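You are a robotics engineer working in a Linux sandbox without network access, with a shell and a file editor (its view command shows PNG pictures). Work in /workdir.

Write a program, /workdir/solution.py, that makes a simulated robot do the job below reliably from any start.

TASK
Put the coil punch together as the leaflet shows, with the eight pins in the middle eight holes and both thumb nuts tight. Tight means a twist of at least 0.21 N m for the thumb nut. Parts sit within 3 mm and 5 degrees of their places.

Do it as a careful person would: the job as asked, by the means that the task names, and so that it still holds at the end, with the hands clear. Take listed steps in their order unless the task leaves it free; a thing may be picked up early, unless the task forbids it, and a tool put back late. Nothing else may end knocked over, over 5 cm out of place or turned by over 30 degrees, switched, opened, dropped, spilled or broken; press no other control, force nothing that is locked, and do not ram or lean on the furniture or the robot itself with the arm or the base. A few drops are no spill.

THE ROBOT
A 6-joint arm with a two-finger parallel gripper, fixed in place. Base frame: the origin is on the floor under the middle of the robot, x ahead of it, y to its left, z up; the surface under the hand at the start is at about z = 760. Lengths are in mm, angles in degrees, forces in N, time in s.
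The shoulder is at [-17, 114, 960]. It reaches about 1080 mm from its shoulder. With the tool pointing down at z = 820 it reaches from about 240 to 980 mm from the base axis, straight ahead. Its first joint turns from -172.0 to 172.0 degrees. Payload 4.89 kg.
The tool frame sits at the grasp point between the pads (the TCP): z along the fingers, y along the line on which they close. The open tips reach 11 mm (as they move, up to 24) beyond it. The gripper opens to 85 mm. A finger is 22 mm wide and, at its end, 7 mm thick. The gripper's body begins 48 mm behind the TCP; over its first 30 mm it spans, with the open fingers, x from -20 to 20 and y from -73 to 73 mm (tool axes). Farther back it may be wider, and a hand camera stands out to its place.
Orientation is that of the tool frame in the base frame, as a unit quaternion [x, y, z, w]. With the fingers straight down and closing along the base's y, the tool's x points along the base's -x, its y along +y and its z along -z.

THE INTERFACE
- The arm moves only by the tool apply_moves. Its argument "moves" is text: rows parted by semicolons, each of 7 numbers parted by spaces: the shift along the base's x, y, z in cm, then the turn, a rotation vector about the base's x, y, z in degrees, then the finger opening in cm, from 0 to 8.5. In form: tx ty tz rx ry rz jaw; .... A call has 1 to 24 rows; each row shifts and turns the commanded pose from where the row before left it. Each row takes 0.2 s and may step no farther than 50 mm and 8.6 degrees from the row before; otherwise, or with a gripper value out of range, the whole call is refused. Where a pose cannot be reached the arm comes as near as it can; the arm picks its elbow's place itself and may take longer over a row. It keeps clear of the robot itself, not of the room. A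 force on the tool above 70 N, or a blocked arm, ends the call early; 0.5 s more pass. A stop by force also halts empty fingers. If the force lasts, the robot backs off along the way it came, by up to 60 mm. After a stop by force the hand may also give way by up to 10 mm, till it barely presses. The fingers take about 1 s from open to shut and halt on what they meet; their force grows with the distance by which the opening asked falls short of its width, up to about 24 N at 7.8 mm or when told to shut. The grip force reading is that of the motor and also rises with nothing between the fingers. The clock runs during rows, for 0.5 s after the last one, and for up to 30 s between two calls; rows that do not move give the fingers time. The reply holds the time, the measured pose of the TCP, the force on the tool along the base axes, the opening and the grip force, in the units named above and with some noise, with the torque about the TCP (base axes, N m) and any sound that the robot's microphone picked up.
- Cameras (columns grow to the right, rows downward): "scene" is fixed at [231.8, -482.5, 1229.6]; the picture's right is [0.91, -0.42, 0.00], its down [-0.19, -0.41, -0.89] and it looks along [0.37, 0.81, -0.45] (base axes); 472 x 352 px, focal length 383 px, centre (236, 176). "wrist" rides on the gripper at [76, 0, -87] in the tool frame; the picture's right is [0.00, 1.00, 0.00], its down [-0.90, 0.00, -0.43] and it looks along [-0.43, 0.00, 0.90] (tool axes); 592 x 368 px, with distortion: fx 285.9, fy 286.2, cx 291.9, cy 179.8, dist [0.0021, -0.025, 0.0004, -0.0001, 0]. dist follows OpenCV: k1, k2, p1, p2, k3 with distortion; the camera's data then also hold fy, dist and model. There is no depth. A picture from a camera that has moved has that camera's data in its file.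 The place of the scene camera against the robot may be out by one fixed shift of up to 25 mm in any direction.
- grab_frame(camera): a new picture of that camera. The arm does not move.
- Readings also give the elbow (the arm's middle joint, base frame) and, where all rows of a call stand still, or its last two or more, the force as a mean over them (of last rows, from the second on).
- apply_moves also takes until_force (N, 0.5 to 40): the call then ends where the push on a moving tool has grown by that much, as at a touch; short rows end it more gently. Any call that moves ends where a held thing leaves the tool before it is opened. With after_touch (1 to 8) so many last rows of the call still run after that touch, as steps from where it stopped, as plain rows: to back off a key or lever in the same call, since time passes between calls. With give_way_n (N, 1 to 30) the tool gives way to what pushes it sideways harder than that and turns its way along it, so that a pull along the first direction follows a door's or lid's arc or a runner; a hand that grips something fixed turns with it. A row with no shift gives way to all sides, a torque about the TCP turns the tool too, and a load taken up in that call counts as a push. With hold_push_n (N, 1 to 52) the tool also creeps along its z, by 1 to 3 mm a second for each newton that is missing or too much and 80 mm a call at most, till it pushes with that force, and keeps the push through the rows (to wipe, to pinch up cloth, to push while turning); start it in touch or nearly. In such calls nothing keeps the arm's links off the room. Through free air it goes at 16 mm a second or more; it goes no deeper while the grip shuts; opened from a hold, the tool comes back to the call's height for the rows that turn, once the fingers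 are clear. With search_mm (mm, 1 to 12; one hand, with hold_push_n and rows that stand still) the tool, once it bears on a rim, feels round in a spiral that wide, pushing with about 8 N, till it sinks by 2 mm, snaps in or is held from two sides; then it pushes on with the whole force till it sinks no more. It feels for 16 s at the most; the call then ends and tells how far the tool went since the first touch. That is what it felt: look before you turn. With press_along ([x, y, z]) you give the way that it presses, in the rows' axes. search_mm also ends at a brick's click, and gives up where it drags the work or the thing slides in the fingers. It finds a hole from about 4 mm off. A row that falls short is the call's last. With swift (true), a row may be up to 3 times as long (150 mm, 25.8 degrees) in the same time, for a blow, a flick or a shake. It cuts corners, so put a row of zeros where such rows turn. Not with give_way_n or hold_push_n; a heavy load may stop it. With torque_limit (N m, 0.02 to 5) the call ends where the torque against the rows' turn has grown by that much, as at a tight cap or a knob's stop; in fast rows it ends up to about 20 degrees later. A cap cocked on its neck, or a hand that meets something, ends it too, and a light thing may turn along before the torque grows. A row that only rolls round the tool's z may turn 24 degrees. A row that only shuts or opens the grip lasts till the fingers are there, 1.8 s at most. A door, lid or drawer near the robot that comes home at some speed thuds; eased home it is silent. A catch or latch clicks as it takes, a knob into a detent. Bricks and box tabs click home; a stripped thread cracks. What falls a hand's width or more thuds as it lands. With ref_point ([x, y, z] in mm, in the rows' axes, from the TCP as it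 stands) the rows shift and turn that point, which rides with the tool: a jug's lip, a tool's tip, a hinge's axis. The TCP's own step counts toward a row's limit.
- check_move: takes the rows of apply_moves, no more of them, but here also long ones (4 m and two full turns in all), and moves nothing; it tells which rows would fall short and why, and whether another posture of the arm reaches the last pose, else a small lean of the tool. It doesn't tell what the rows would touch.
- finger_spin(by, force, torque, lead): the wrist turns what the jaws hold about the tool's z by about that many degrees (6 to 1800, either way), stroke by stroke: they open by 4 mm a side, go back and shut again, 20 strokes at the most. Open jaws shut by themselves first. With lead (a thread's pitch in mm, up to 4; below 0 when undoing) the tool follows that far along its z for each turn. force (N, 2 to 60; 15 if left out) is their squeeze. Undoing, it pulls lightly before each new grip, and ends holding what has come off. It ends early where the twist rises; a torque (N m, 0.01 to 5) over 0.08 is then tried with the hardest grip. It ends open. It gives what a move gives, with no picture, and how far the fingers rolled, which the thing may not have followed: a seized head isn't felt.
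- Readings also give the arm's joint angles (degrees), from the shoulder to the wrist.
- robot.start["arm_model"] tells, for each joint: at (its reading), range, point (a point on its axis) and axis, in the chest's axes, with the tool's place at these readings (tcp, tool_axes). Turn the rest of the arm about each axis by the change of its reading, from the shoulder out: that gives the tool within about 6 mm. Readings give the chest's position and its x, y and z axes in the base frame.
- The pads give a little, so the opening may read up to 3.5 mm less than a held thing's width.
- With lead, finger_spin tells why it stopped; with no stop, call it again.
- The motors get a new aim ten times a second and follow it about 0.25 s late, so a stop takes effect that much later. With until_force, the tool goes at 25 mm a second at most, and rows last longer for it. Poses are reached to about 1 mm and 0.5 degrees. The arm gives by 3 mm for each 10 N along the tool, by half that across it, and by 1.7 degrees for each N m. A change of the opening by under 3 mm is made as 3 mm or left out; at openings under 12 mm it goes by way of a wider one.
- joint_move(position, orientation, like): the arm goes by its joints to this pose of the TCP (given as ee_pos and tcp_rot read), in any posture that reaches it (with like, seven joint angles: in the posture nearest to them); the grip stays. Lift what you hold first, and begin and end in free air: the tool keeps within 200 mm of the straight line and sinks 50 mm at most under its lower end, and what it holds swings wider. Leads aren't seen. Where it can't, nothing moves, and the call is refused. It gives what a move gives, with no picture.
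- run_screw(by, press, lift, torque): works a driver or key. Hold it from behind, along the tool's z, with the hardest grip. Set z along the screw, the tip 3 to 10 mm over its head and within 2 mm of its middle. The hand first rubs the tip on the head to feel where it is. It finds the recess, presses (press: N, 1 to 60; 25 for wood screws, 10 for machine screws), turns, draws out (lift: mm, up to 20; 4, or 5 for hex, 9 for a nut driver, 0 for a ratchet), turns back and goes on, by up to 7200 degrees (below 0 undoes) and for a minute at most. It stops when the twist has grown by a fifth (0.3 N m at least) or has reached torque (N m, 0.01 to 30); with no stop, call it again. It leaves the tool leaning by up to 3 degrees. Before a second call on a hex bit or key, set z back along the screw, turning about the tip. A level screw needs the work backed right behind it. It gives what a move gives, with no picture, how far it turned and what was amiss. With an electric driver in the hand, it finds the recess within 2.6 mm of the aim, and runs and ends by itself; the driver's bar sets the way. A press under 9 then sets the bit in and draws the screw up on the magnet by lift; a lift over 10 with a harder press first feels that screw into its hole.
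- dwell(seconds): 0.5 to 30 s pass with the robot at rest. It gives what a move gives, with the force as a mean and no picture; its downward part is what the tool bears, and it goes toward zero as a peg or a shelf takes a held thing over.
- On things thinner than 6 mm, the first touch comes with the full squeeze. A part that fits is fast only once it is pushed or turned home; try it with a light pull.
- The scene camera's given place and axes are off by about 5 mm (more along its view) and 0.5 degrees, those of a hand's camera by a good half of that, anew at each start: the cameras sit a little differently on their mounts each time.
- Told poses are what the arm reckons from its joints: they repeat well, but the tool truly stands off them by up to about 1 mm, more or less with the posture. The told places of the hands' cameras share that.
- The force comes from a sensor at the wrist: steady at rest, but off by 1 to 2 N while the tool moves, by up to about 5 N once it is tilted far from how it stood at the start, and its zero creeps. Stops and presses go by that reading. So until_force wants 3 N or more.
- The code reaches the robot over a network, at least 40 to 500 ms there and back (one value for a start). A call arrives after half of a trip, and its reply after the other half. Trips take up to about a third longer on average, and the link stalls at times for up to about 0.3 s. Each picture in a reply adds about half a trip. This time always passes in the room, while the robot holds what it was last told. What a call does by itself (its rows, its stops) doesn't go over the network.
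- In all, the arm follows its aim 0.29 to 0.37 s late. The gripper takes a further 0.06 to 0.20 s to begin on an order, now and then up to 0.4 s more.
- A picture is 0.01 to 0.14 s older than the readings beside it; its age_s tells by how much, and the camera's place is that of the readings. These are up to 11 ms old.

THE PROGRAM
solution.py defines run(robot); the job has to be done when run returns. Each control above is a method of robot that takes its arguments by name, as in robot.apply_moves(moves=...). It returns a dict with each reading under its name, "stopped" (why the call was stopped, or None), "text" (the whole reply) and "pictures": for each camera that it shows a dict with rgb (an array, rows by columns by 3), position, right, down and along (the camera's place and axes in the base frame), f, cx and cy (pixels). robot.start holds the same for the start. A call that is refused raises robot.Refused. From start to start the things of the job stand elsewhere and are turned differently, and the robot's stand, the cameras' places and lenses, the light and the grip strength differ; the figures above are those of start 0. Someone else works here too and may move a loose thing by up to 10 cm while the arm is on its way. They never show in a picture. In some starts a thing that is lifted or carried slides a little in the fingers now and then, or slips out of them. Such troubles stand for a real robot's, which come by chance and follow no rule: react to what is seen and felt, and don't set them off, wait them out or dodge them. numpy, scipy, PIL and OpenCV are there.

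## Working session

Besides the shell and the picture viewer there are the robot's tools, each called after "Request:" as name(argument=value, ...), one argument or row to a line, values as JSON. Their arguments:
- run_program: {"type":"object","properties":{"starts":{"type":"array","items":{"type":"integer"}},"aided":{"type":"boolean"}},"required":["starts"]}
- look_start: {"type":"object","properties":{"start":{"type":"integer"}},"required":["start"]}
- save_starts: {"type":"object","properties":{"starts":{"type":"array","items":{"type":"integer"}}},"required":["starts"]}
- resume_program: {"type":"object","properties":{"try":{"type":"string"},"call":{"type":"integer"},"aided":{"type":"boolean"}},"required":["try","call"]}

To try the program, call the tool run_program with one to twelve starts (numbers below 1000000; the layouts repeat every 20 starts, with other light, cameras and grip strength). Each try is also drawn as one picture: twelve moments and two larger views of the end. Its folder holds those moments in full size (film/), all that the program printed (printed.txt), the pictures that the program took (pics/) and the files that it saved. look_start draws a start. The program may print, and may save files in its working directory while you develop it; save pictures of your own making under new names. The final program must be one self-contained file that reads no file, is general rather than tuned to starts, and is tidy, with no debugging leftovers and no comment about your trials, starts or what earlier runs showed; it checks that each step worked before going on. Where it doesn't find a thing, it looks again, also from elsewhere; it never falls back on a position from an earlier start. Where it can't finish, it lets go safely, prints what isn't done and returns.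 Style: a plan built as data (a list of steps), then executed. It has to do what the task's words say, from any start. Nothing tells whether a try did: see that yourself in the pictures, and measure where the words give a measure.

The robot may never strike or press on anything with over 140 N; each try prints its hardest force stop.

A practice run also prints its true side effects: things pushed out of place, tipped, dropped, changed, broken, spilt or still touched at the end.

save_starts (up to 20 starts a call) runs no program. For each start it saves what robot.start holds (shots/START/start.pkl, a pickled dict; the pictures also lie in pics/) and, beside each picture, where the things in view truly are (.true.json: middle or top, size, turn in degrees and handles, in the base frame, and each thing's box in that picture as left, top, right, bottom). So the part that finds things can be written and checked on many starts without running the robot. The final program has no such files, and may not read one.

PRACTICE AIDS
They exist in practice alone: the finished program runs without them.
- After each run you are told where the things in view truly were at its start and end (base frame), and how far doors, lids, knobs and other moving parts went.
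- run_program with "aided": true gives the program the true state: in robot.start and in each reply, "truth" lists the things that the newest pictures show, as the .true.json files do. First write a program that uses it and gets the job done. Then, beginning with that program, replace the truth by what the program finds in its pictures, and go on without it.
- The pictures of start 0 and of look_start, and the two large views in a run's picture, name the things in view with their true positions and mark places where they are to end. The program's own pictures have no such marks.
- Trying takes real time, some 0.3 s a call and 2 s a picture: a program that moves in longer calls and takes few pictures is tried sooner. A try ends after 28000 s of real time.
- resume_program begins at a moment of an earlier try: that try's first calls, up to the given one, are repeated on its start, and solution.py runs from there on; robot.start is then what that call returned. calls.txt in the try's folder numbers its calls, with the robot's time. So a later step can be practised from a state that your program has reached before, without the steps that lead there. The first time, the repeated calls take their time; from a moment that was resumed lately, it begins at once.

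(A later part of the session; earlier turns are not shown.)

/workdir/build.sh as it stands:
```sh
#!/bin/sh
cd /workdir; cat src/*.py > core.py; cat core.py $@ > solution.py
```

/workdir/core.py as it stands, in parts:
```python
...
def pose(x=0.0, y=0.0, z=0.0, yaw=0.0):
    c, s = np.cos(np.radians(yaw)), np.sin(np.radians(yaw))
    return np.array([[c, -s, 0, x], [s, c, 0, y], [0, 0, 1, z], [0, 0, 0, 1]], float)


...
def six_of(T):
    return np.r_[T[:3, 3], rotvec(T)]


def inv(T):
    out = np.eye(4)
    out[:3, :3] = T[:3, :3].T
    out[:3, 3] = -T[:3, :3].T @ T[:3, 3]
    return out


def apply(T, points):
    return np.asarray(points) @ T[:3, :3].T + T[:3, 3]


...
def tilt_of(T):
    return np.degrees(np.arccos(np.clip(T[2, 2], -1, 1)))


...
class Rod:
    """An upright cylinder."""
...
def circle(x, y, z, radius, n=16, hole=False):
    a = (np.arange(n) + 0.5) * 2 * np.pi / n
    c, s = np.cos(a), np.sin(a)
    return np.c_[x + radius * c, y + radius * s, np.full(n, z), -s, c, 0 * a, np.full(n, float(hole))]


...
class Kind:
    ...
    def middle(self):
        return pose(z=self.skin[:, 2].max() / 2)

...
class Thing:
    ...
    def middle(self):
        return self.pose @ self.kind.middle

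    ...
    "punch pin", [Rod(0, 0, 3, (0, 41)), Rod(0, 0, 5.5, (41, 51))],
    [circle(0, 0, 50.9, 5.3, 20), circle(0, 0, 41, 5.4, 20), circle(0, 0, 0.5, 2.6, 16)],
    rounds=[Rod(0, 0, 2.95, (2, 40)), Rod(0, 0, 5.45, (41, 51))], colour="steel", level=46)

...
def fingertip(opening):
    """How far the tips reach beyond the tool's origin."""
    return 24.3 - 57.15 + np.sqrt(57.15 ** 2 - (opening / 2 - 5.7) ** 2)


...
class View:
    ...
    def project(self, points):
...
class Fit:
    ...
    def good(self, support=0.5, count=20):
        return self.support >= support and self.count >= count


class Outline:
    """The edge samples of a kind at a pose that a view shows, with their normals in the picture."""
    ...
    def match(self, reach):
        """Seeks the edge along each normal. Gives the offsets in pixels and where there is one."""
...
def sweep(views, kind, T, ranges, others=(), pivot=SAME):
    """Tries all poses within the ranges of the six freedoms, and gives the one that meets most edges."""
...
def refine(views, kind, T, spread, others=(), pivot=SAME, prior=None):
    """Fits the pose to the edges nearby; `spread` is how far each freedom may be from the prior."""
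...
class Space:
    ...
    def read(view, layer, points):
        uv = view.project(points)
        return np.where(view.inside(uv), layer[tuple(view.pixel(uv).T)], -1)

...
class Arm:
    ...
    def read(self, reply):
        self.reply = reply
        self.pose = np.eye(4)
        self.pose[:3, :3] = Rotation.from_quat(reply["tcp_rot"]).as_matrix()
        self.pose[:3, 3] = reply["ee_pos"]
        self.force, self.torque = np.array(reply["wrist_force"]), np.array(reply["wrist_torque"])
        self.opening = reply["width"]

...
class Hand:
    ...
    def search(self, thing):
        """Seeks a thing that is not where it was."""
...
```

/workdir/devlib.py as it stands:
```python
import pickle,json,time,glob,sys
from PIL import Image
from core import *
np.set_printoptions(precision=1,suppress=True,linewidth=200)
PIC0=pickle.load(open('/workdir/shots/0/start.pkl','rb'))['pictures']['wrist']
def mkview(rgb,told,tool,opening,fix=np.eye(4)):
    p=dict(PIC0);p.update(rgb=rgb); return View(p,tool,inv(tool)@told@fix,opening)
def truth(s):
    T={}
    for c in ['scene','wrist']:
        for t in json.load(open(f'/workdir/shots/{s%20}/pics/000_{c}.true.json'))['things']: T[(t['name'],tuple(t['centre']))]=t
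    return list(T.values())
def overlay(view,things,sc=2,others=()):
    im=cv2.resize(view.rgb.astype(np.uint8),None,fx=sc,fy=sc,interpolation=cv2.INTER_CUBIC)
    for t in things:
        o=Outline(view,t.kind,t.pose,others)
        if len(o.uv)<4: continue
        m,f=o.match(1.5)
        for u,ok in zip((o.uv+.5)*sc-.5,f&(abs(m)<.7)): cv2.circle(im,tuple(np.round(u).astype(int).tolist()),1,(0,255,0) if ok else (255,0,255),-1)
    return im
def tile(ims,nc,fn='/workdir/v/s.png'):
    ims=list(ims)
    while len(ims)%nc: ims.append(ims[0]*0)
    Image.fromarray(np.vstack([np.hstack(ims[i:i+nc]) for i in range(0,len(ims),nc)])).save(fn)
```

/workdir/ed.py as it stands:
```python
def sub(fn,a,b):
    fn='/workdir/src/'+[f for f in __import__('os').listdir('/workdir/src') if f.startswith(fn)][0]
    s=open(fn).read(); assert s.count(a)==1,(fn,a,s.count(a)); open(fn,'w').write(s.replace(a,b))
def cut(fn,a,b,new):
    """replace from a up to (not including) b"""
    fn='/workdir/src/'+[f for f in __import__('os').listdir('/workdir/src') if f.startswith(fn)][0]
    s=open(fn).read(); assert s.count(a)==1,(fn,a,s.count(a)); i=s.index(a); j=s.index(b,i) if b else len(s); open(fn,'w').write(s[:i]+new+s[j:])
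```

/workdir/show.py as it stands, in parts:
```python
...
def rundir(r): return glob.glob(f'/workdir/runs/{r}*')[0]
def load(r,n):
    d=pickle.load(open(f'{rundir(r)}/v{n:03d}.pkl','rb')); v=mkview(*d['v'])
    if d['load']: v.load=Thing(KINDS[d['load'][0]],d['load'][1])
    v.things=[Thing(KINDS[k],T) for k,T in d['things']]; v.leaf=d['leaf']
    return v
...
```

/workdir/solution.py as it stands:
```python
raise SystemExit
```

```bash
cd /workdir && ./lg 036 | grep -v "settle\|move 1 \|check" | cut -c1-170 | head -130
```

```text
[304] == 7 pin 1 in its hole t=613 cpu=0
[309] fit measure punch pin [0] d [0.06 0.23 -0.1 0. -0. 0.] at [793.2 -78.7 763.9] 48.48 sup 0.92/50
[309] take punch pin w 11 tilt 0 tool tilt 0
[313] move 11 {6} OK z 74.9 F [-0.4 0. 0.6] M [0.04 -0.05 0.03] w 22.9
[314] move 4 {4} OK z 70.8 F [-0.5 0.6 0.8] M [-0.05 -0.06 0.02] w 22.9
[316] move 6 {25} OK z 101.5 F [-0.6 0.2 -0.4] M [0. -0.08 -0.01] w 10.8
[319] SOUND thud
[320] DROP punch pin 4 34 [809.5 -32.2 977.8]
[320] TROUBLE the punch pin has slipped out of the fingers
[342] fit measure pin block [4, 5, 6] d [0.37 -0. -0.41 -0. -0. -0.21] at [774.1 -123.5 759.6] 88.3 sup 0.95/319
[342] fit find_in_nest punch pin [4, 5, 6] d [-0.57 0.24 -0.41 -1.17 0.54 0.] at [793.1 -79.6 763.2] 88.31 sup 0.24/152
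[352] HUNT punch pin [7, 8, 9] [800. -26. 766.] t75 y91 0.80/188|[863. 24. 838.] t162 y36 0.56/130
[362] HUNT punch pin [10, 11, 12] [800. -26. 766.] t85 y90 0.79/162
[362] == 7 pin 1 in its hole t=730 cpu=9
[366] take punch pin w 6 tilt 86 tool tilt 0
[371] move 11 {6} OK z 28.5 F [0. -0.1 1.2] M [0.04 0.02 0.01] w 13.9
[372] move 4 {4} OK z 24.5 F [-0.1 0. 0.8] M [0.02 0. 0.02] w 13.9
[374] move 6 {25} OK z 54.5 F [0.3 0.1 -0.3] M [0. 0.05 0.] w 5.9
[375] set_down [925. -62. 763.] tilt 86 tool tilt 0
[378] fit weigh_up punch pin [14] d [0.28 0.4 0.03 0.08 0.11 0.] at [925.3 -60.7 832.6] 176.56 sup 0.48/65
[378] fit weigh_up punch pin [14] d [0.26 0.43 -0.57 0.07 1.03 -0.] at [923.4 -60.6 831.8] 176.57 sup 0.77/65
[380] move 13 {6} OK z 30.1 F [0.3 0.3 1.] M [-0.01 0.04 0.04] w 5.9
[381] move 12 {3} STOP row 9: F z 24.1 F [0.8 -0.2 1.5] M [0.05 0.1 0.03] w 5.9
[388] take punch pin w 11 tilt 86 tool tilt 15
[392] move 11 {6} OK z 31.5 F [0. -0.3 1.3] M [0.07 0.08 0.01] w 20.1
[393] move 4 {4} OK z 27.2 F [-0.1 -0.4 1.3] M [0.07 0.06 0.05] w 20.1
[395] move 6 {25} OK z 56.6 F [0. 0.3 -0.1] M [-0.02 0.02 -0.04] w 10.8
[396] set_down [793. -79. 781.] tilt 0 tool tilt 71
[400] fit weigh_up punch pin [17] d [-0.98 -0.08 -0.13 0.25 0.7 0.] at [793.9 -78.7 826.] 88.74 sup 0.65/52
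[400] fit weigh_up punch pin [17] d [-1.07 0.05 0.84 0.53 -0.43 -0.] at [793.9 -77.8 828.9] 89.01 sup 0.93/56
[400] fit measure pin block [17] d [0. -0. 0. 0. 0. 0.] at [774.1 -123.5 759.6] 88.3 sup 0.00/0
[404] move 14 {4} OK z 64.6 F [-0.3 -0.9 1.2] M [-0.23 -0.1 0.02] w 10.8
[410] fit measure punch pin [18] d [-0.72 -0.16 -0.11 0. 0. 0.] at [793.7 -79.2 763.5] 48.3 sup 0.92/50
[410] take punch pin w 11 tilt 0 tool tilt 0
[413] move 11 {6} OK z 73.7 F [-0.3 0.2 0.6] M [-0.03 -0.02 0.01] w 22.9
[414] move 4 {4} OK z 69.9 F [0.1 -0.4 0.7] M [0.07 0.05 0.02] w 22.9
[416] move 6 {25} OK z 100.0 F [-0.2 -0.3 0.1] M [0.07 0.02 0.] w 10.8
[419] SOUND thud
[420] DROP punch pin 20 34 [854.2 107.5 977.7]
[420] TROUBLE the punch pin has slipped out of the fingers
[441] fit measure pin block [22, 23, 24] d [0.21 -0.05 0.01 -0. 0. -0.04] at [774.2 -123.4 760.] 88.32 sup 0.92/356
[441] fit find_in_nest punch pin [22, 23, 24] d [-0.08 0.05 0.22 -0.28 0.44 -0.] at [793.5 -79. 764.2] 88.32 sup 0.20/156
[451] HUNT punch pin [25, 26, 27] [718. 56. 764.] t80 y13 0.80/188|[792. 51. 819.] t163 y143 0.54/168
[461] HUNT punch pin [28, 29, 30] [719. 56. 767.] t85 y12 0.84/192
[461] == 7 pin 1 in its hole t=923 cpu=23
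[465] take punch pin w 51 tilt 86 tool tilt 0
[473] move 11 {6} OK z 25.2 F [0. -0.4 0.6] M [0.06 0.01 0.03] w 60.8
[474] move 4 {4} OK z 21.0 F [0.4 -0.2 0.9] M [0.04 0.08 0.02] w 60.8
[476] move 6 {25} OK z 51.0 F [0.5 -0.3 -0.4] M [0.06 0.11 0.02] w 51.1
[477] set_down [725. 42. 763.] tilt 86 tool tilt 0
[481] fit weigh_up punch pin [32] d [0.29 -0.09 0.12 -0.82 0.19 0.] at [723.3 43.2 834.] -176.51 sup 0.83/66
[483] move 13 {6} OK z 26.7 F [0. -0.6 0.5] M [0.11 0.03 0.02] w 51.1
[484] move 12 {3} STOP row 8: F z 21.4 F [0.8 -0.3 1.2] M [0.05 0.09 0.05] w 51.1
[491] take punch pin w 11 tilt 86 tool tilt 15
[496] move 11 {6} OK z 31.1 F [-0.1 -0.9 1.2] M [0.11 0.04 0.02] w 20.1
[497] move 4 {4} OK z 27.0 F [0.3 -0.7 1.2] M [0.1 0.13 0.03] w 20.1
[499] move 6 {25} OK z 56.7 F [-0.1 -0.5 0.4] M [0.08 0.05 -0.01] w 10.8
[500] set_down [794. -79. 781.] tilt 0 tool tilt 72
[503] fit weigh_up punch pin [35] d [1.38 0.25 0.21 -0.09 -0.64 -0.] at [793.9 -79.4 827.3] 88.36 sup 0.86/57
[503] fit measure pin block [35] d [0. 0. 0. 0. 0. 0.] at [774.2 -123.4 760.] 88.32 sup 0.00/0
[508] move 14 {4} OK z 65.2 F [-0.3 -1.6 1.1] M [-0.21 -0.1 0.02] w 10.8
[514] fit measure punch pin [36] d [-0.68 -0.04 -0.09 -0. -0. 0.] at [793.9 -79. 763.9] 48.32 sup 0.94/50
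[514] take punch pin w 11 tilt 0 tool tilt 0
[518] move 11 {6} OK z 74.6 F [0.2 -0.5 0.6] M [0.11 0.08 0.03] w 22.9
[519] move 4 {4} OK z 70.4 F [0.1 -1. 1.2] M [0.15 0.05 0.02] w 22.9
[521] move 6 {25} OK z 101.0 F [0.6 -0.5 -0.5] M [0.1 0.12 -0.03] w 10.8
[524] SOUND thud
[525] DROP punch pin 14 34 [837.6 55.1 976.3]
[525] TROUBLE the punch pin has slipped out of the fingers
[546] fit measure pin block [40, 41, 42] d [-0.26 -0.33 -0.3 0. 0. 0.01] at [774.1 -123.3 759.7] 88.27 sup 0.92/358
[546] fit find_in_nest punch pin [40, 41, 42] d [-0.3 0.23 -0.61 -0.5 -0.26 0.] at [793.2 -79.2 763.1] 88.27 sup 0.17/150
[556] HUNT punch pin [43, 44, 45] [772. -68. 792.] t84 y50 0.83/138|[791. 58. 816.] t139 y-87 0.46/174
[566] HUNT punch pin [46, 47, 48] [774. -68. 792.] t89 y49 0.80/168
[566] == 7 pin 1 in its hole t=1130 cpu=37
[570] fit measure punch pin [49] d [-0.37 -0.01 0.12 0. -0. -0.] at [757.1 -77.8 763.8] 108.27 sup 0.92/50
[570] take punch pin w 11 tilt 0 tool tilt 0
[574] move 11 {6} OK z 74.5 F [0.4 -0.5 1.4] M [0.07 0.08 0.02] w 22.3
[575] move 4 {4} OK z 71.1 F [0.7 -0.7 1.5] M [0.11 0.14 0.01] w 22.3
[577] move 6 {25} OK z 100.6 F [0.3 -1. 0.1] M [0.15 0.06 -0.02] w 10.8
[582] fit weigh_up punch pin [50] d [-0.13 0.11 -0.11 0.24 -0.25 -0.] at [880.7 192.7 858.6] -78.07 sup 0.63/54
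[582] fit weigh_up punch pin [50] d [-0.08 0.18 -0.22 0.58 0.38 0.] at [881.8 188.2 867.1] -78.03 sup 0.66/56
[582] fit measure pin carrier [50] d [0.08 0.1 -0.39 -0. 0. 0.3] at [857.3 141.6 833.8] -78.02 sup 0.99/142
[595] move 9 {4} OK z 146.4 F [0.5 -0.6 0.7] M [0.09 0.1 0.01] w 10.8
[596] move 11 {5} OK z 114.9 F [-0.1 -0.7 0.7] M [0.09 0.01 0.02] w 10.8
[597] move 5 {3} STOP row 5: F z 112.0 F [0.6 -0.5 1.3] M [0.06 0.12 0.02] w 10.8
[600] fit leave punch pin [51] d [-0.18 -0.49 -0.13 0.07 -0.05 0.] at [848.6 185.1 805.1] -78.32 sup 0.66/32
[600] == 8 pin 2 in its hole t=1194 cpu=38
[613] take punch pin w 11 tilt 86 tool tilt 0
[623] move 11 {6} OK z 56.3 F [0.5 -1. 1.] M [0.12 0.1 0.01] w 19.5
[624] move 4 {4} OK z 52.4 F [0.5 -0.9 1.2] M [0.1 0.1 0.] w 19.5
[626] move 6 {25} OK z 82.4 F [0.7 -0.4 0.] M [0.05 0.14 -0.01] w 10.8
[627] set_down [705. -21. 763.] tilt 86 tool tilt 0
[630] fit weigh_up punch pin [55] d [-0.65 0.07 -0.22 0.02 -0.43 -0.] at [705.5 -19.7 835.4] 177.94 sup 0.79/42
[632] move 13 {6} OK z 31.4 F [0.8 -0.7 0.4] M [0.11 0.15 0.01] w 10.8
[633] move 12 {3} STOP row 7: F z 27.3 F [0.5 -0.6 1.2] M [0.1 0.07 0.02] w 10.8
[640] take punch pin w 11 tilt 86 tool tilt 15
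[647] move 11 {6} OK z 31.5 F [0.5 -1.1 1.3] M [0.15 0.16 0.03] w 18.9
[648] move 4 {4} OK z 27.2 F [0.5 -0.7 1.7] M [0.1 0.18 0.] w 18.9
[650] move 6 {25} OK z 57.1 F [-0.2 -1.2 0.8] M [0.18 0.06 0.01] w 10.8
[651] set_down [793. -79. 781.] tilt 0 tool tilt 72
[654] fit weigh_up punch pin [58] d [-0.33 0.16 0.04 0.04 0.39 -0.] at [792.8 -79.1 826.] 88.14 sup 0.55/56
[654] fit weigh_up punch pin [58] d [0.27 0.2 -0.7 0.19 0.48 -0.] at [792.9 -78. 828.] 88.28 sup 0.96/56
[654] fit measure pin block [58] d [-0. -0. 0. 0. 0. 0.] at [774.1 -123.3 759.7] 88.27 sup 0.00/0
[657] move 14 {4} OK z 64.8 F [0.1 -1.5 1.] M [-0.15 -0.08 0.07] w 10.8
[663] fit measure punch pin [59] d [-0.18 0.39 -0.01 0. -0. 0.] at [793.3 -79.6 763.7] 88.27 sup 0.94/50
[663] take punch pin w 11 tilt 0 tool tilt 0
[667] move 11 {6} OK z 74.6 F [0.2 -0.6 1.3] M [0.07 0.09 0.01] w 22.9
[668] move 4 {4} OK z 70.4 F [0.5 -0.7 1.3] M [0.09 0.11 0.01] w 22.9
[670] move 6 {25} OK z 101.0 F [0.5 -0.8 0.3] M [0.13 0.09 -0.02] w 10.8
[675] fit weigh_up punch pin [60] d [-0.01 0.12 -0.01 0.21 0.28 0.] at [883. 177.8 858.8] -78.39 sup 0.59/54
[675] fit weigh_up punch pin [60] d [0.31 0.19 -0.33 0.04 0.33 0.] at [882.5 179.2 858.1] -78.39 sup 0.59/56
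[675] fit measure pin carrier [60] d [-0.02 -0.33 -0.25 -0. 0. -0.03] at [857.3 142. 833.6] -78.05 sup 0.99/128
[680] move 9 {4} OK z 146.1 F [0.4 -0.4 0.9] M [0.05 0.07 0.] w 10.8
[681] move 11 {5} OK z 114.5 F [0.5 -0.6 1.2] M [0.07 0.09 0.01] w 10.8
[682] move 5 {3} STOP row 5: F z 111.5 F [0.8 -0.9 1.8] M [0.14 0.16 0.01] w 10.8
[685] fit leave punch pin [61] d [-0.28 -0.45 -0.07 0.06 -0.07 0.] at [851.1 172.8 805.1] -78.32 sup 0.81/32
[685] == 9 pin 3 in its hole t=1361 cpu=55
[690] fit measure punch pin [62] d [-0.04 -0.41 -0.05 0. -0. 0.] at [792.5 -109.3 763.6] 48.27 sup 0.90/50
[690] take punch pin w 11 tilt 0 tool tilt 0
[694] move 11 {6} OK z 74.6 F [0.7 -0.4 1.6] M [0.07 0.13 0.] w 22.9
[695] move 4 {4} OK z 70.9 F [0.3 -0.3 1.1] M [0.03 0.1 0.] w 22.9
[697] move 6 {25} OK z 100.6 F [0. -0.7 0.3] M [0.09 0.06 -0.05] w 10.8
[702] fit weigh_up punch pin [63] d [-0.27 0.16 -0.09 -0.53 -0.47 -0.] at [883.4 170.1 860.2] -78.55 sup 0.53/57
[702] fit weigh_up punch pin [63] d [1.47 0.04 -1.74 0.07 -0.26 0.] at [884.5 167.6 865.] -78.56 sup 0.72/54
[702] fit measure pin carrier [63] d [0.33 0.17 0.09 0. -0. 0.04] at [857.6 142.2 833.7] -78.01 sup 0.97/126
[714] move 9 {4} STOP row 8: F z 148.0 F [0.6 -0.7 0.8] M [0.09 0.13 -0.02] w 10.8
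[715] move 6 {25} OK z 177.0 F [0.4 -0.6 0.7] M [0.09 0.08 -0.03] w 10.8
[718] fit weigh_up punch pin [64] d [-0.51 -0.05 -0.2 -0.44 -0.61 -0.] at [882.6 166.6 859.4] -78.57 sup 0.65/54
[718] fit weigh_up punch pin [64] d [1.48 0.01 -1.1 -0.22 -0.18 -0.] at [883.1 165. 868.9] -78.58 sup 0.67/54
[718] fit measure pin carrier [64] d [-0.34 0.14 -0.03 -0. -0. 0.58] at [857.3 141.6 833.6] -78.21 sup 0.96/124
```

```bash
cd /workdir && ./lg 036 | sed -n '/== 9 pin 3/,$p' | cut -c1-170 | sed -n '9,62p'; OMP_NUM_THREADS=1 python show.py 036 2.5 4 "(220,360,120,300)" 50o 60o 63o 64o 65o 66o 67o 68o
```

```text
[702] fit weigh_up punch pin [63] d [1.47 0.04 -1.74 0.07 -0.26 0.] at [884.5 167.6 865.] -78.56 sup 0.72/54
[702] fit measure pin carrier [63] d [0.33 0.17 0.09 0. -0. 0.04] at [857.6 142.2 833.7] -78.01 sup 0.97/126
[713] settle [-0.26 0.02 -1.25] [-0.3 0.45 -0.03]
[714] move 9 {4} STOP row 8: F z 148.0 F [0.6 -0.7 0.8] M [0.09 0.13 -0.02] w 10.8
[715] move 6 {25} OK z 177.0 F [0.4 -0.6 0.7] M [0.09 0.08 -0.03] w 10.8
[718] fit weigh_up punch pin [64] d [-0.51 -0.05 -0.2 -0.44 -0.61 -0.] at [882.6 166.6 859.4] -78.57 sup 0.65/54
[718] fit weigh_up punch pin [64] d [1.48 0.01 -1.1 -0.22 -0.18 -0.] at [883.1 165. 868.9] -78.58 sup 0.67/54
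[718] fit measure pin carrier [64] d [-0.34 0.14 -0.03 -0. -0. 0.58] at [857.3 141.6 833.6] -78.21 sup 0.96/124
[733] settle [0.09 -0.07 0.22] [-0.02 0.14 0.18]
[734] move 9 {4} STOP row 7: F z 147.9 F [0.7 -0.5 1.8] M [0.1 0.12 0.02] w 10.8
[735] move 6 {25} OK z 175.7 F [0.4 -0.6 0.8] M [0.1 0.09 -0.04] w 10.8
[738] fit weigh_up punch pin [65] d [0.35 -0.06 -0.04 -0.17 0.52 0.] at [884.2 165.8 858.3] -77.84 sup 0.57/54
[738] fit weigh_up punch pin [65] d [-0.13 -0.05 0.81 0.22 1.04 -0.] at [884.4 166.1 865.8] -77.85 sup 0.64/56
[738] fit measure pin carrier [65] d [-0.31 0.27 0.09 -0. -0. 0.28] at [857.8 141.9 833.7] -77.94 sup 0.97/124
[740] settle [0.03 -0.01 0.16] [0.12 0.12 0.06]
[741] move 9 {4} STOP row 8: F z 148.0 F [0.8 -0.4 2.1] M [0.07 0.13 0.01] w 10.8
[742] move 6 {25} OK z 175.9 F [0.6 -0.5 0.1] M [0.1 0.11 -0.04] w 10.8
[745] fit weigh_up punch pin [66] d [-0.06 0.05 -0.05 0.11 0.19 -0.] at [883.6 166.7 857.8] -77.99 sup 0.59/56
[745] fit weigh_up punch pin [66] d [0.72 0.04 -1.04 0.01 1.26 0.] at [883.4 167.1 864.3] -78.08 sup 0.76/54
[745] fit measure pin carrier [66] d [-0.09 0.16 -0.19 0. 0. -0.18] at [857.7 142. 833.5] -78.11 sup 0.94/124
[753] settle [0.05 0.1 0.31] [0.07 -0.27 -0.04]
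[754] move 9 {4} STOP row 7: F z 141.2 F [0.1 -0.7 1.7] M [0.1 0. 0.02] w 10.8
[755] move 6 {25} OK z 169.1 F [0.3 -0.5 0.3] M [0.05 0.07 -0.02] w 10.8
[758] fit weigh_up punch pin [67] d [-0.39 0.17 -0.13 0.22 -0.03 0.] at [884.2 167.1 858.4] -78.15 sup 0.44/54
[758] fit weigh_up punch pin [67] d [-0.32 0.2 0.76 0.08 1.1 0.] at [883.4 170.4 858.6] -78.04 sup 0.63/52
[758] fit measure pin carrier [67] d [0.23 -0.1 0.22 -0. 0. -0.04] at [857.2 142.5 833.8] -78.16 sup 0.98/124
[760] settle [-0.03 -0.12 0.25] [0.01 0.32 -0.26]
[761] move 9 {4} OK z 136.6 F [-0.4 -0.4 0.8] M [0.05 0.07 0.01] w 10.8
[762] move 11 {5} STOP row 11: F z 111.0 F [0.6 -1. 2.1] M [0.13 0.09 0.] w 10.8
[763] move 0 {'hold_push_n': 8, 'search_mm': 2} OK z 110.8 F [-3.1 -4.3 9.1] M [0.06 0.26 0.07] w 10.8
[764] move 3 {5} STOP row 3: F z 110.8 F [-2.1 -2.4 2.2] M [0.06 0.2 -0.01] w 10.8
[765] move 0 {'hold_push_n': 8, 'search_mm': 2} OK z 110.9 F [0.3 -2.3 8.7] M [0.09 0.18 -0.05] w 10.8
[766] move 3 {5} STOP row 3: F z 111.0 F [0.6 -0.8 2.6] M [0.17 0.13 0.] w 10.8
[767] move 0 {'hold_push_n': 8, 'search_mm': 2} OK z 110.9 F [-1.9 -3.1 9.7] M [0.11 0.29 0.05] w 10.8
[768] move 3 {5} STOP row 3: F z 110.9 F [1.1 -1.1 3.] M [0.16 0.15 -0.02] w 10.8
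[769] move 0 {'hold_push_n': 8, 'search_mm': 2} STOP row 3: it sank and bears again, or is held from two sides z 110.9 F [-0.9 -0.3 3.1] M [0.15 0.11 0.01] w 10.8
[770] move 3 {5} STOP row 3: F z 110.9 F [0.7 -1.1 1.7] M [0.19 0.12 -0.02] w 10.8
[770] TROUBLE the punch pin sticks on its way down
[771] move 12 {30} OK z 205.2 F [0.4 -0.5 0.3] M [0.09 0.1 -0.03] w 10.8
[771] == 9 pin 3 in its hole t=1570 cpu=57
[774] fit weigh_up punch pin [68] d [0.55 0. 0.22 0.07 -0.22 -0.] at [884.9 165.8 857.] -78.21 sup 0.63/52
[774] fit weigh_up punch pin [68] d [1.04 0.14 -0.99 -0.22 0.4 -0.] at [884.2 167.2 860.6] -78.27 sup 0.65/57
[774] fit measure pin carrier [68] d [0.13 0.16 -0.35 -0. 0. 0.01] at [858.1 142.7 833.4] -78.14 sup 0.93/121
[781] settle [-0.1 0.07 0.27] [-0.05 0.21 0.07]
[782] move 9 {4} STOP row 6: F z 143.0 F [0.7 -0.1 1.8] M [0.05 0.09 0.01] w 10.8
[783] move 6 {25} OK z 171.3 F [0.6 -0.5 0.5] M [0.09 0.14 -0.02] w 10.8
[786] fit weigh_up punch pin [69] d [-0.03 0.02 0.04 0.25 0.12 0.] at [884.3 166.5 857.7] -78.2 sup 0.67/55
[786] fit weigh_up punch pin [69] d [0.28 0.24 -0.11 -0.04 -0.15 -0.] at [883.5 168.3 860.2] -78.26 sup 0.65/57
[786] fit measure pin carrier [69] d [-0.03 -0.19 -0.02 -0. 0. -0.1] at [858.1 143.1 833.4] -78.22 sup 0.95/122
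[788] settle [0.08 -0.02 -0.51] [0.18 -0.25 -0.18]
[789] move 9 {4} STOP row 6: F z 143.0 F [0.6 -0.6 1.8] M [0.09 0.08 0.] w 10.8
[790] move 6 {25} OK z 171.1 F [0.3 -1. 0.5] M [0.17 0.11 -0.01] w 10.8
[793] fit weigh_up punch pin [70] d [0.17 -0.04 0.04 0.12 0.49 -0.] at [885.1 165.9 857.9] -78.61 sup 0.63/54
[793] fit weigh_up punch pin [70] d [0.02 -0.01 -0.47 -0.07 1.17 -0.] at [884.5 167.7 860.7] -78.64 sup 0.66/56
```

View /workdir/v/s.png

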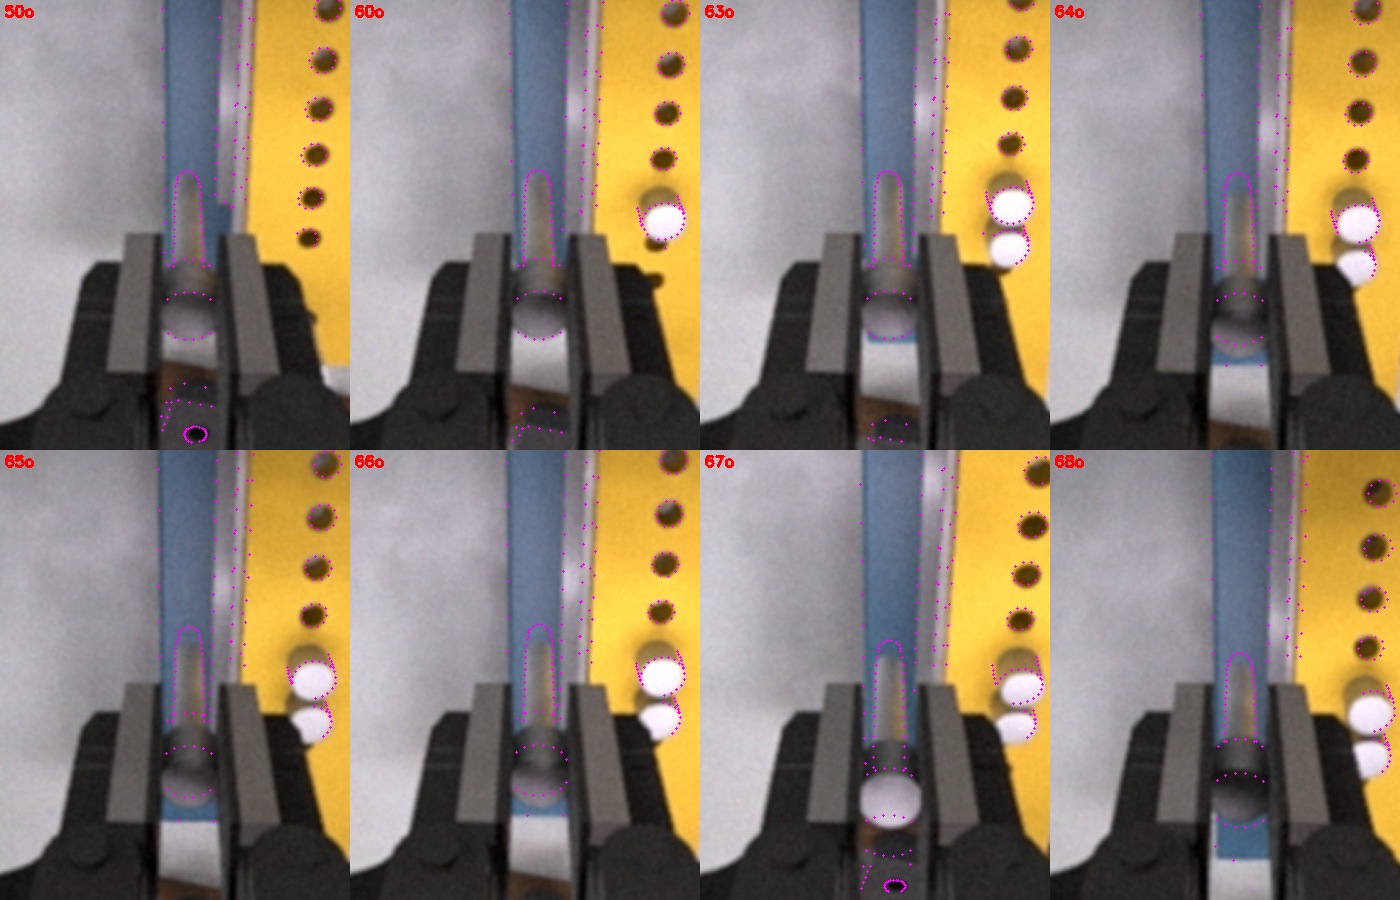

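```bash
cd /workdir && ls runs | tail -32 | tr '\n' ' '; cat > t2.py <<'E'
import glob,re,numpy as np
from collections import defaultdict
S=defaultdict(list)
for d in sorted(glob.glob('/workdir/runs/0[23]*')):
    try: L=open(d+'/log.txt').read().split('\n')
    except: continue
    prev=None
    for l in L:
        m=re.search(r'fit weigh_up (.+?) \[(\d+)\] d \[(.*?)\] at \[(.*?)\] (\S+) sup (\S+)/(\d+)',l)
        if m:
            k,v=m[1],int(m[2]); at=np.array(m[4].split(),float); s=float(m[6])
            if prev and prev[:2]==(k,v):
                if s>prev[3]+.15: print(d[-11:],k,v,'%.2f->%.2f'%(prev[3],s),(at-prev[2]).round(1))
            else: S[k].append(s)
            prev=(k,v,at,s)
for k,s in S.items(): print(k,len(s),np.percentile(s,[2,10,50,90]).round(2))
E
python t2.py
```

```text
019_start15 020_start15 021_start15 022_start15 023_start15 024_start15 025_start15 026_start5 027_start5 028_start5 029_start35 029_start41 029_start43 030_start43 031_start35 031_start46 031_start51 031_start52 031_start54 031_start57 031_start58 031_start59 032_start42 032_start48 032_start56 033_start35 033_start51 033_start52 033_start54 034_start54 035_start54 036_start54 029_start41 die spring 16 0.48->0.69 [ 2.2  0.4 -4. ]
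029_start41 die spring 19 0.57->0.73 [ 2.6  1.  -3.5]
029_start41 chip tray 22 0.63->0.80 [ 1.5 -0.1 -4.4]
031_start46 thumb nut 94 0.06->0.94 [-4.4 -2.8  0.3]
031_start54 die spring 39 0.58->0.87 [ 3.7  1.1 -3.7]
031_start57 chip tray 16 0.59->0.85 [ 1.  -0.4 -7.7]
033_start51 chip tray 30 0.24->0.62 [  1.3  -0.1 -17.6]
033_start52 chip tray 22 0.62->0.83 [-0.1  0.  -1.5]
033_start52 pressure bar 73 0.55->0.74 [ 0.4  2.  -3.8]
033_start54 chip tray 24 0.63->0.80 [ 0.9 -0.4 -0.8]
033_start54 die spring 39 0.55->0.88 [-1.5 -3.5 -9.4]
036_start54 punch pin 14 0.48->0.77 [-1.9  0.1 -0.8]
036_start54 punch pin 17 0.65->0.93 [0.  0.9 2.9]
036_start54 punch pin 58 0.55->0.96 [0.1 1.1 2. ]
036_start54 punch pin 63 0.53->0.72 [ 1.1 -2.5  4.8]
036_start54 punch pin 66 0.59->0.76 [-0.2  0.4  6.5]
036_start54 punch pin 67 0.44->0.63 [-0.8  3.3  0.2]
paper stop 19 [0.83 0.86 0.91 0.96]
stripper plate 11 [0.77 0.78 0.81 0.94]
die spring 30 [0.52 0.58 0.8  0.89]
pin carrier 11 [0.82 0.83 0.87 0.93]
punch pin 86 [0.27 0.58 0.81 0.93]
pressure bar 11 [0.49 0.55 0.78 0.83]
thumb nut 68 [0.83 0.88 0.93 0.96]
chip tray 66 [0.56 0.63 0.76 0.86]
```

```bash
cd /workdir && cat > t1.py <<'E'
from show import *
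ims=[]
for r,n in (('031_start54',39),('033_start54',39),('033_start54',35),('029_start41',16),('033_start52',73),('031_start46',94)):
    v=load(r,n); t=v.load
    if not t: print(r,n,'no load'); continue
    v.load=None
    im=overlay(v,[t],2.5); ims.append(im[250:750,520:940])
    tr=pickle.load(open(f'{rundir(r)}/v{n:03d}.pkl','rb')).get('truth')
    print(r,n,t.middle[:3,3],[ (x['centre'],x['tilt']) for x in tr or [] if x['name']==t.kind.name])
tile(ims,3)
E
OMP_NUM_THREADS=1 python t1.py; for r in 031_start54 033_start54; do ./lg $r | grep -A9 "weigh_up die spring \[39\]" | cut -c1-140| tail -10; done
```

```text
031_start54 39 [899.3 -59.3 841.8] []
033_start54 39 [899.6 -58.8 842.5] []
033_start54 35 no load
029_start41 16 [541.1 321.  842.3] []
033_start52 73 [711.3 103.  919.3] []
031_start46 94 [719.6 291.8 919.4] []
[219] fit weigh_up die spring [39] d [-0.67 -0.1 0.89 0.04 0.86 0.] at [902. -58.1 825.2] -160.52 sup 0.87/60
[221] move 13 {6} OK z 42.0 F [-0.1 -0.8 1.2] M [0.04 0.08 0.04] w 17.7
[222] move 8 {3} OK z 34.6 F [-0.7 -0.8 1.3] M [0.06 -0.02 0.02] w 17.7
[225] fit measure die spring [40] d [3.13 0.48 -0.04 0. 0. 0.] at [893.1 -61.9 760.] -160.48 sup 0.25/68
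[233] fit measure die spring [42] d [0.2 -0.3 0.4 -0. 0. -0.] at [898.6 -59.8 760.4] -100.0 sup 0.89/72
[236] settle [0.17 0.1 0.21] [-0.02 -0.11 -0.19]
[237] move 12 {6} OK z 37.4 F [-0.2 -0.5 0.5] M [0.1 0.01 0.03] w 29.4
[243] fit weigh_up die spring [43] d [-0.49 -0.2 -0.04 -0.02 0.38 -0.] at [815.5 99. 909.9] -77.94 sup 0.72/32
[243] fit measure punch base [43] d [-0.28 0.21 0.05 -0. -0. 0.13] at [833.1 136.6 759.9] -77.91 sup 0.94/145
[251] settle [-0.07 -0.08 0.14] [0.09 0.3 0.14]
[213] fit weigh_up die spring [39] d [-1.84 0.09 1.27 0. -0.18 -0.] at [897.4 -61.8 820.6] -125.46 sup 0.88/59
[215] move 13 {6} OK z 47.3 F [-0.6 -0.9 0.7] M [-0.02 -0.09 0.] w 17.7
[216] move 8 {3} OK z 39.6 F [-0.8 -0.6 0.7] M [-0.05 -0.06 -0.05] w 17.7
[219] fit measure die spring [40] d [0.53 0.48 -0. -0. 0. -0.] at [905.4 -58.5 760.] -125.29 sup 0.45/67
[226] fit measure die spring [42] d [0.24 0.18 0.46 -0. 0. -0.] at [899. -59.6 760.5] -100.0 sup 0.92/72
[229] settle [0.15 0.33 0.16] [-0.02 -0.11 0.15]
[230] move 12 {6} OK z 37.3 F [0.2 -0.4 0.1] M [0.06 0.04 0.] w 29.4
[236] fit weigh_up die spring [43] d [0.37 0.07 -0.11 -0.15 -0.24 -0.] at [815.2 100. 909.9] -78.4 sup 0.78/46
[236] fit measure punch base [43] d [-0.53 -0.02 0.15 -0. -0. -0.03] at [833.7 137.1 760.] -78.22 sup 0.94/145
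[240] settle [-0.08 -0.08 -0.07] [-0.04 0. 0.18]
```

View /workdir/v/s.png

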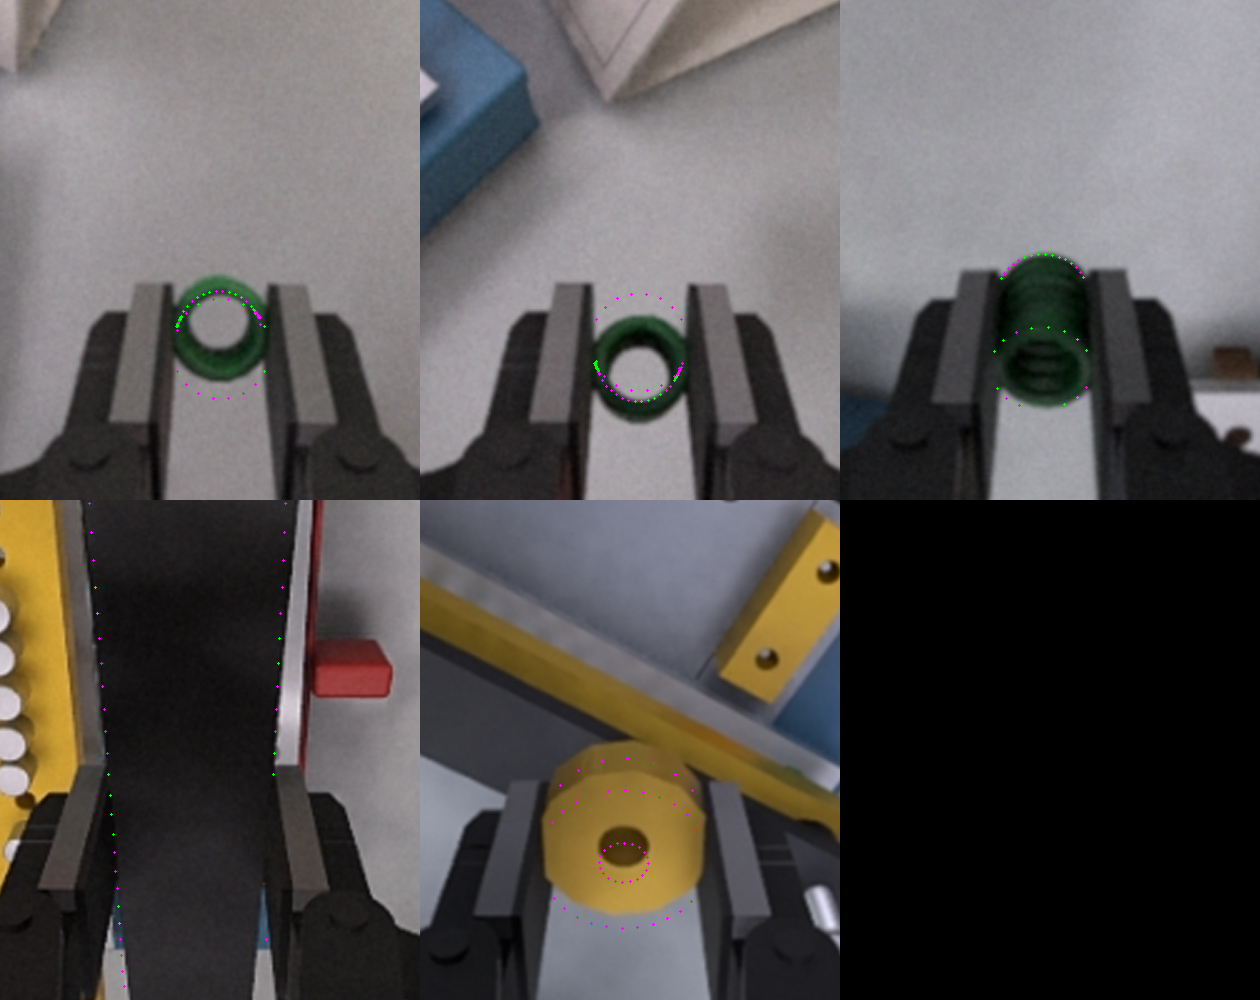

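```bash
cd /workdir && cat > t2.py <<'E'
from show import *
import re
from collections import defaultdict
cases=[]
for d in sorted(glob.glob('/workdir/runs/0[23]*')):
    r=d.split('/')[-1]
    if r<'029': continue
    seen=set()
    for l in open(d+'/log.txt'):
        m=re.search(r'fit weigh_up (.+?) \[(\d+)\]',l)
        if m and int(m[2]) not in seen:
            seen.add(int(m[2]))
            if not(r.startswith('036') and int(m[2])>63): cases.append((r,int(m[2])))
pickle.dump(cases,open('/tmp/wcases.pkl','wb'))
R=defaultdict(list)
for r,n in cases:
    v=load(r,n); t=v.load; v.load=None
    if t.kind is not PIN or tilt_of(t.pose)>5 or tilt_of(v.tool)<175: continue
    o=Outline(v,PIN,t.pose); m,f=o.match(2.5); P=o.points; rad=np.hypot(P[:,0],P[:,1])
    c=v.project(apply(t.pose,P*[0,0,1])); sg=np.sign(((o.uv-c)*o.normal).sum(1)); loc=apply(inv(v.tool)@t.pose,P)
    for i in range(len(P)):
        g='tip' if P[i,2]<1 else 'shaft' if P[i,2]<40.9 else 'sh41' if P[i,2]==41 else ('top-far' if loc[i,0]<-3 else 'top-near') if P[i,2]>50.8 else 'headflank'
        R[g].append(m[i]*sg[i] if f[i] else np.nan)
for g,x in R.items(): x=np.array(x); print(g,len(x),'found %.2f'%np.isfinite(x).mean(),np.nanpercentile(x,[10,25,50,75,90]).round(2).tolist())
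E
OMP_NUM_THREADS=1 python t2.py
```

```text
top-near 360 found 0.99 [-1.14, -0.74, -0.42, 0.12, 0.63]
top-far 360 found 1.00 [-0.83, -0.48, -0.16, 0.12, 0.37]
sh41 360 found 0.98 [-0.7, -0.47, -0.17, 0.19, 0.52]
tip 600 found 1.00 [-1.21, -0.82, -0.2, 0.46, 1.0]
shaft 1544 found 1.00 [-0.33, 0.01, 0.35, 0.73, 1.15]
```

```bash
cd /workdir && python - <<'E'
from ed import *
sub('b','rounds=[Rod(0, 0, 2.95, (2, 40))','rounds=[Rod(0, 0, 3.1, (2, 40))')
sub('b','circle(0, 0, 50.9, 5.3, 20), circle(0, 0, 41, 5.4, 20)','circle(0, 0, 50.9, 5.2, 20), circle(0, 0, 41, 5.35, 20)')
E
./build.sh; cat > t2.py <<'E'
from show import *
for r,n in pickle.load(open('/tmp/wcases.pkl','rb')):
    view=load(r,n); t=view.load; view.load=None; kind,T=t.kind,t.pose
    hold=inv(view.tool)@T; pads=inv(hold)@pose(z=fingertip(view.opening)-6); yaw=0 if kind.is_round else .5
    fit=refine([view],kind,T,(0.7,0.7,0.4,0.4,0.7,yaw),pivot=pads)
    if fit.good(.7): continue
    fs=[fit]+[refine([view],kind,sweep([view],kind,T,rg,pivot=pads),(1,.7,.6,.4,2,yaw),pivot=pads) for rg in ((9,0,0,0,14,0),(0,0,9,0,14,0))]
    if max(f.support for f in fs)>fit.support+.1 or fit.support<.5: print(r[:3],r[9:],n,kind.name,*['| %.2f %s'%(f.support,six_of(inv(T@pads)@f.pose@pads)[[0,2,4]]) for f in fs])
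E
OMP_NUM_THREADS=1 python t2.py
```

```text
029 35 37 chip tray | 0.59 [-0.9 -0.   1.4] | 0.82 [-1.1  0.1  1.5] | 0.56 [-0.5 -0.5  1.6]
029 41 22 chip tray | 0.63 [-0.   0.2 -0.2] | 0.85 [ 0.   1.2 -6. ] | 0.83 [ 0.1  1.  -3.6]
029 41 31 chip tray | 0.64 [-0.   0.  -0.2] | 0.79 [-0.2 -0.3  1.1] | 0.66 [-0.1  0.1 -0.2]
031 35 16 chip tray | 0.55 [ 0.3 -0.4  1.6] | 0.66 [ 0.3 -0.   7.1] | 0.73 [0.1 1.2 3.4]
031 46 94 thumb nut | 0.06 [-1.4 -0.2  0. ] | 0.94 [ 3.7 -0.4 -0.2] | 0.73 [-0.1  4.1 -4.7]
031 54 39 die spring | 0.58 [-0.9 -0.  -0.5] | 0.90 [ 4.5 -0.8 -1. ] | 0.88 [ 0.1  6.5 -1.1]
031 57 16 chip tray | 0.59 [ 0.3 -0.2  0.9] | 0.89 [-0.8  0.6  5.5] | 0.57 [0.2 2.7 0.2]
033 51 30 chip tray | 0.24 [-0.7  0.  -0.3] | 0.42 [  8.3   0.  -12.2] | 0.40 [-0.5 -1.8 -0.2]
033 52 22 chip tray | 0.62 [-0.5  0.2  0.9] | 0.77 [-0.9 -0.3  2.6] | 0.86 [-0.   0.9 -1.2]
033 52 71 pressure bar | 0.47 [-0.1 -0.  -0.3] | 0.39 [-6.2 -0.4  7.9] | 0.52 [0.1 3.8 0.6]
033 52 73 pressure bar | 0.55 [ 0.3 -0.4  0.9] | 0.74 [-3.7 -0.1  7.7] | 0.66 [0.1 1.1 9.4]
033 54 39 die spring | 0.55 [ 0.1  0.  -0.5] | 0.88 [-6.3 -0.2  1.7] | 0.90 [ 0.3 -7.1  1.4]
036 54 14 punch pin | 0.38 [0.2 0.1 0.1] | 0.72 [2.3 0.3 1.1] | 0.57 [ 1.1  3.  -0.6]
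036 54 17 punch pin | 0.60 [-1.1 -0.1  0.7] | 0.89 [1.8 0.1 0.8] | 0.89 [0.4 2.1 0.2]
036 54 58 punch pin | 0.49 [-0.4  0.1  0.5] | 0.91 [2.1 0.1 0.6] | 0.84 [-0.2  3.1 -0.1]
```

```bash
cd /workdir && ./lg 036 | grep -B9 -A3 "base is not where" | cut -c1-170
```

```text
[790] move 6 {25} OK z 171.1 F [0.3 -1. 0.5] M [0.17 0.11 -0.01] w 10.8
[793] fit weigh_up punch pin [70] d [0.17 -0.04 0.04 0.12 0.49 -0.] at [885.1 165.9 857.9] -78.61 sup 0.63/54
[793] fit weigh_up punch pin [70] d [0.02 -0.01 -0.47 -0.07 1.17 -0.] at [884.5 167.7 860.7] -78.64 sup 0.66/56
[793] fit measure pin carrier [70] d [0.21 -0.38 -0.2 -0. -0. 0.02] at [858.3 142.8 833.2] -77.43 sup 0.65/113
[796] settle [-0.02 0.02 -0.08] [-0.1 -0.02 -0.02]
[797] move 9 {4} STOP row 6: F z 143.0 F [0.6 -0.9 2.1] M [0.17 0.13 0.] w 10.8
[798] move 6 {25} OK z 171.4 F [0.6 -0.6 0.5] M [0.12 0.13 -0.03] w 10.8
[801] fit weigh_up punch pin [71] d [-0.19 0.01 0.05 0.22 -0.09 0.] at [884.1 167. 858.1] -78.19 sup 0.72/54
[801] fit measure pin carrier [71] d [-0.38 0.3 0.1 -0. -0. 0.43] at [857.3 143.7 833.3] -57.46 sup 0.09/182
[811] TROUBLE the base is not where it was
[811] == 9 pin 3 in its hole t=1626 cpu=62
[815] fit weigh_up punch pin [75] d [-0.02 0.36 -0.11 -0.02 -0.01 0.] at [884. 168.4 857.6] -78.04 sup 0.23/78
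[815] fit weigh_up punch pin [75] d [0.02 0.4 -0.17 0. -2.26 -0.] at [883.4 170.8 860.1] -78.03 sup 0.35/80
```

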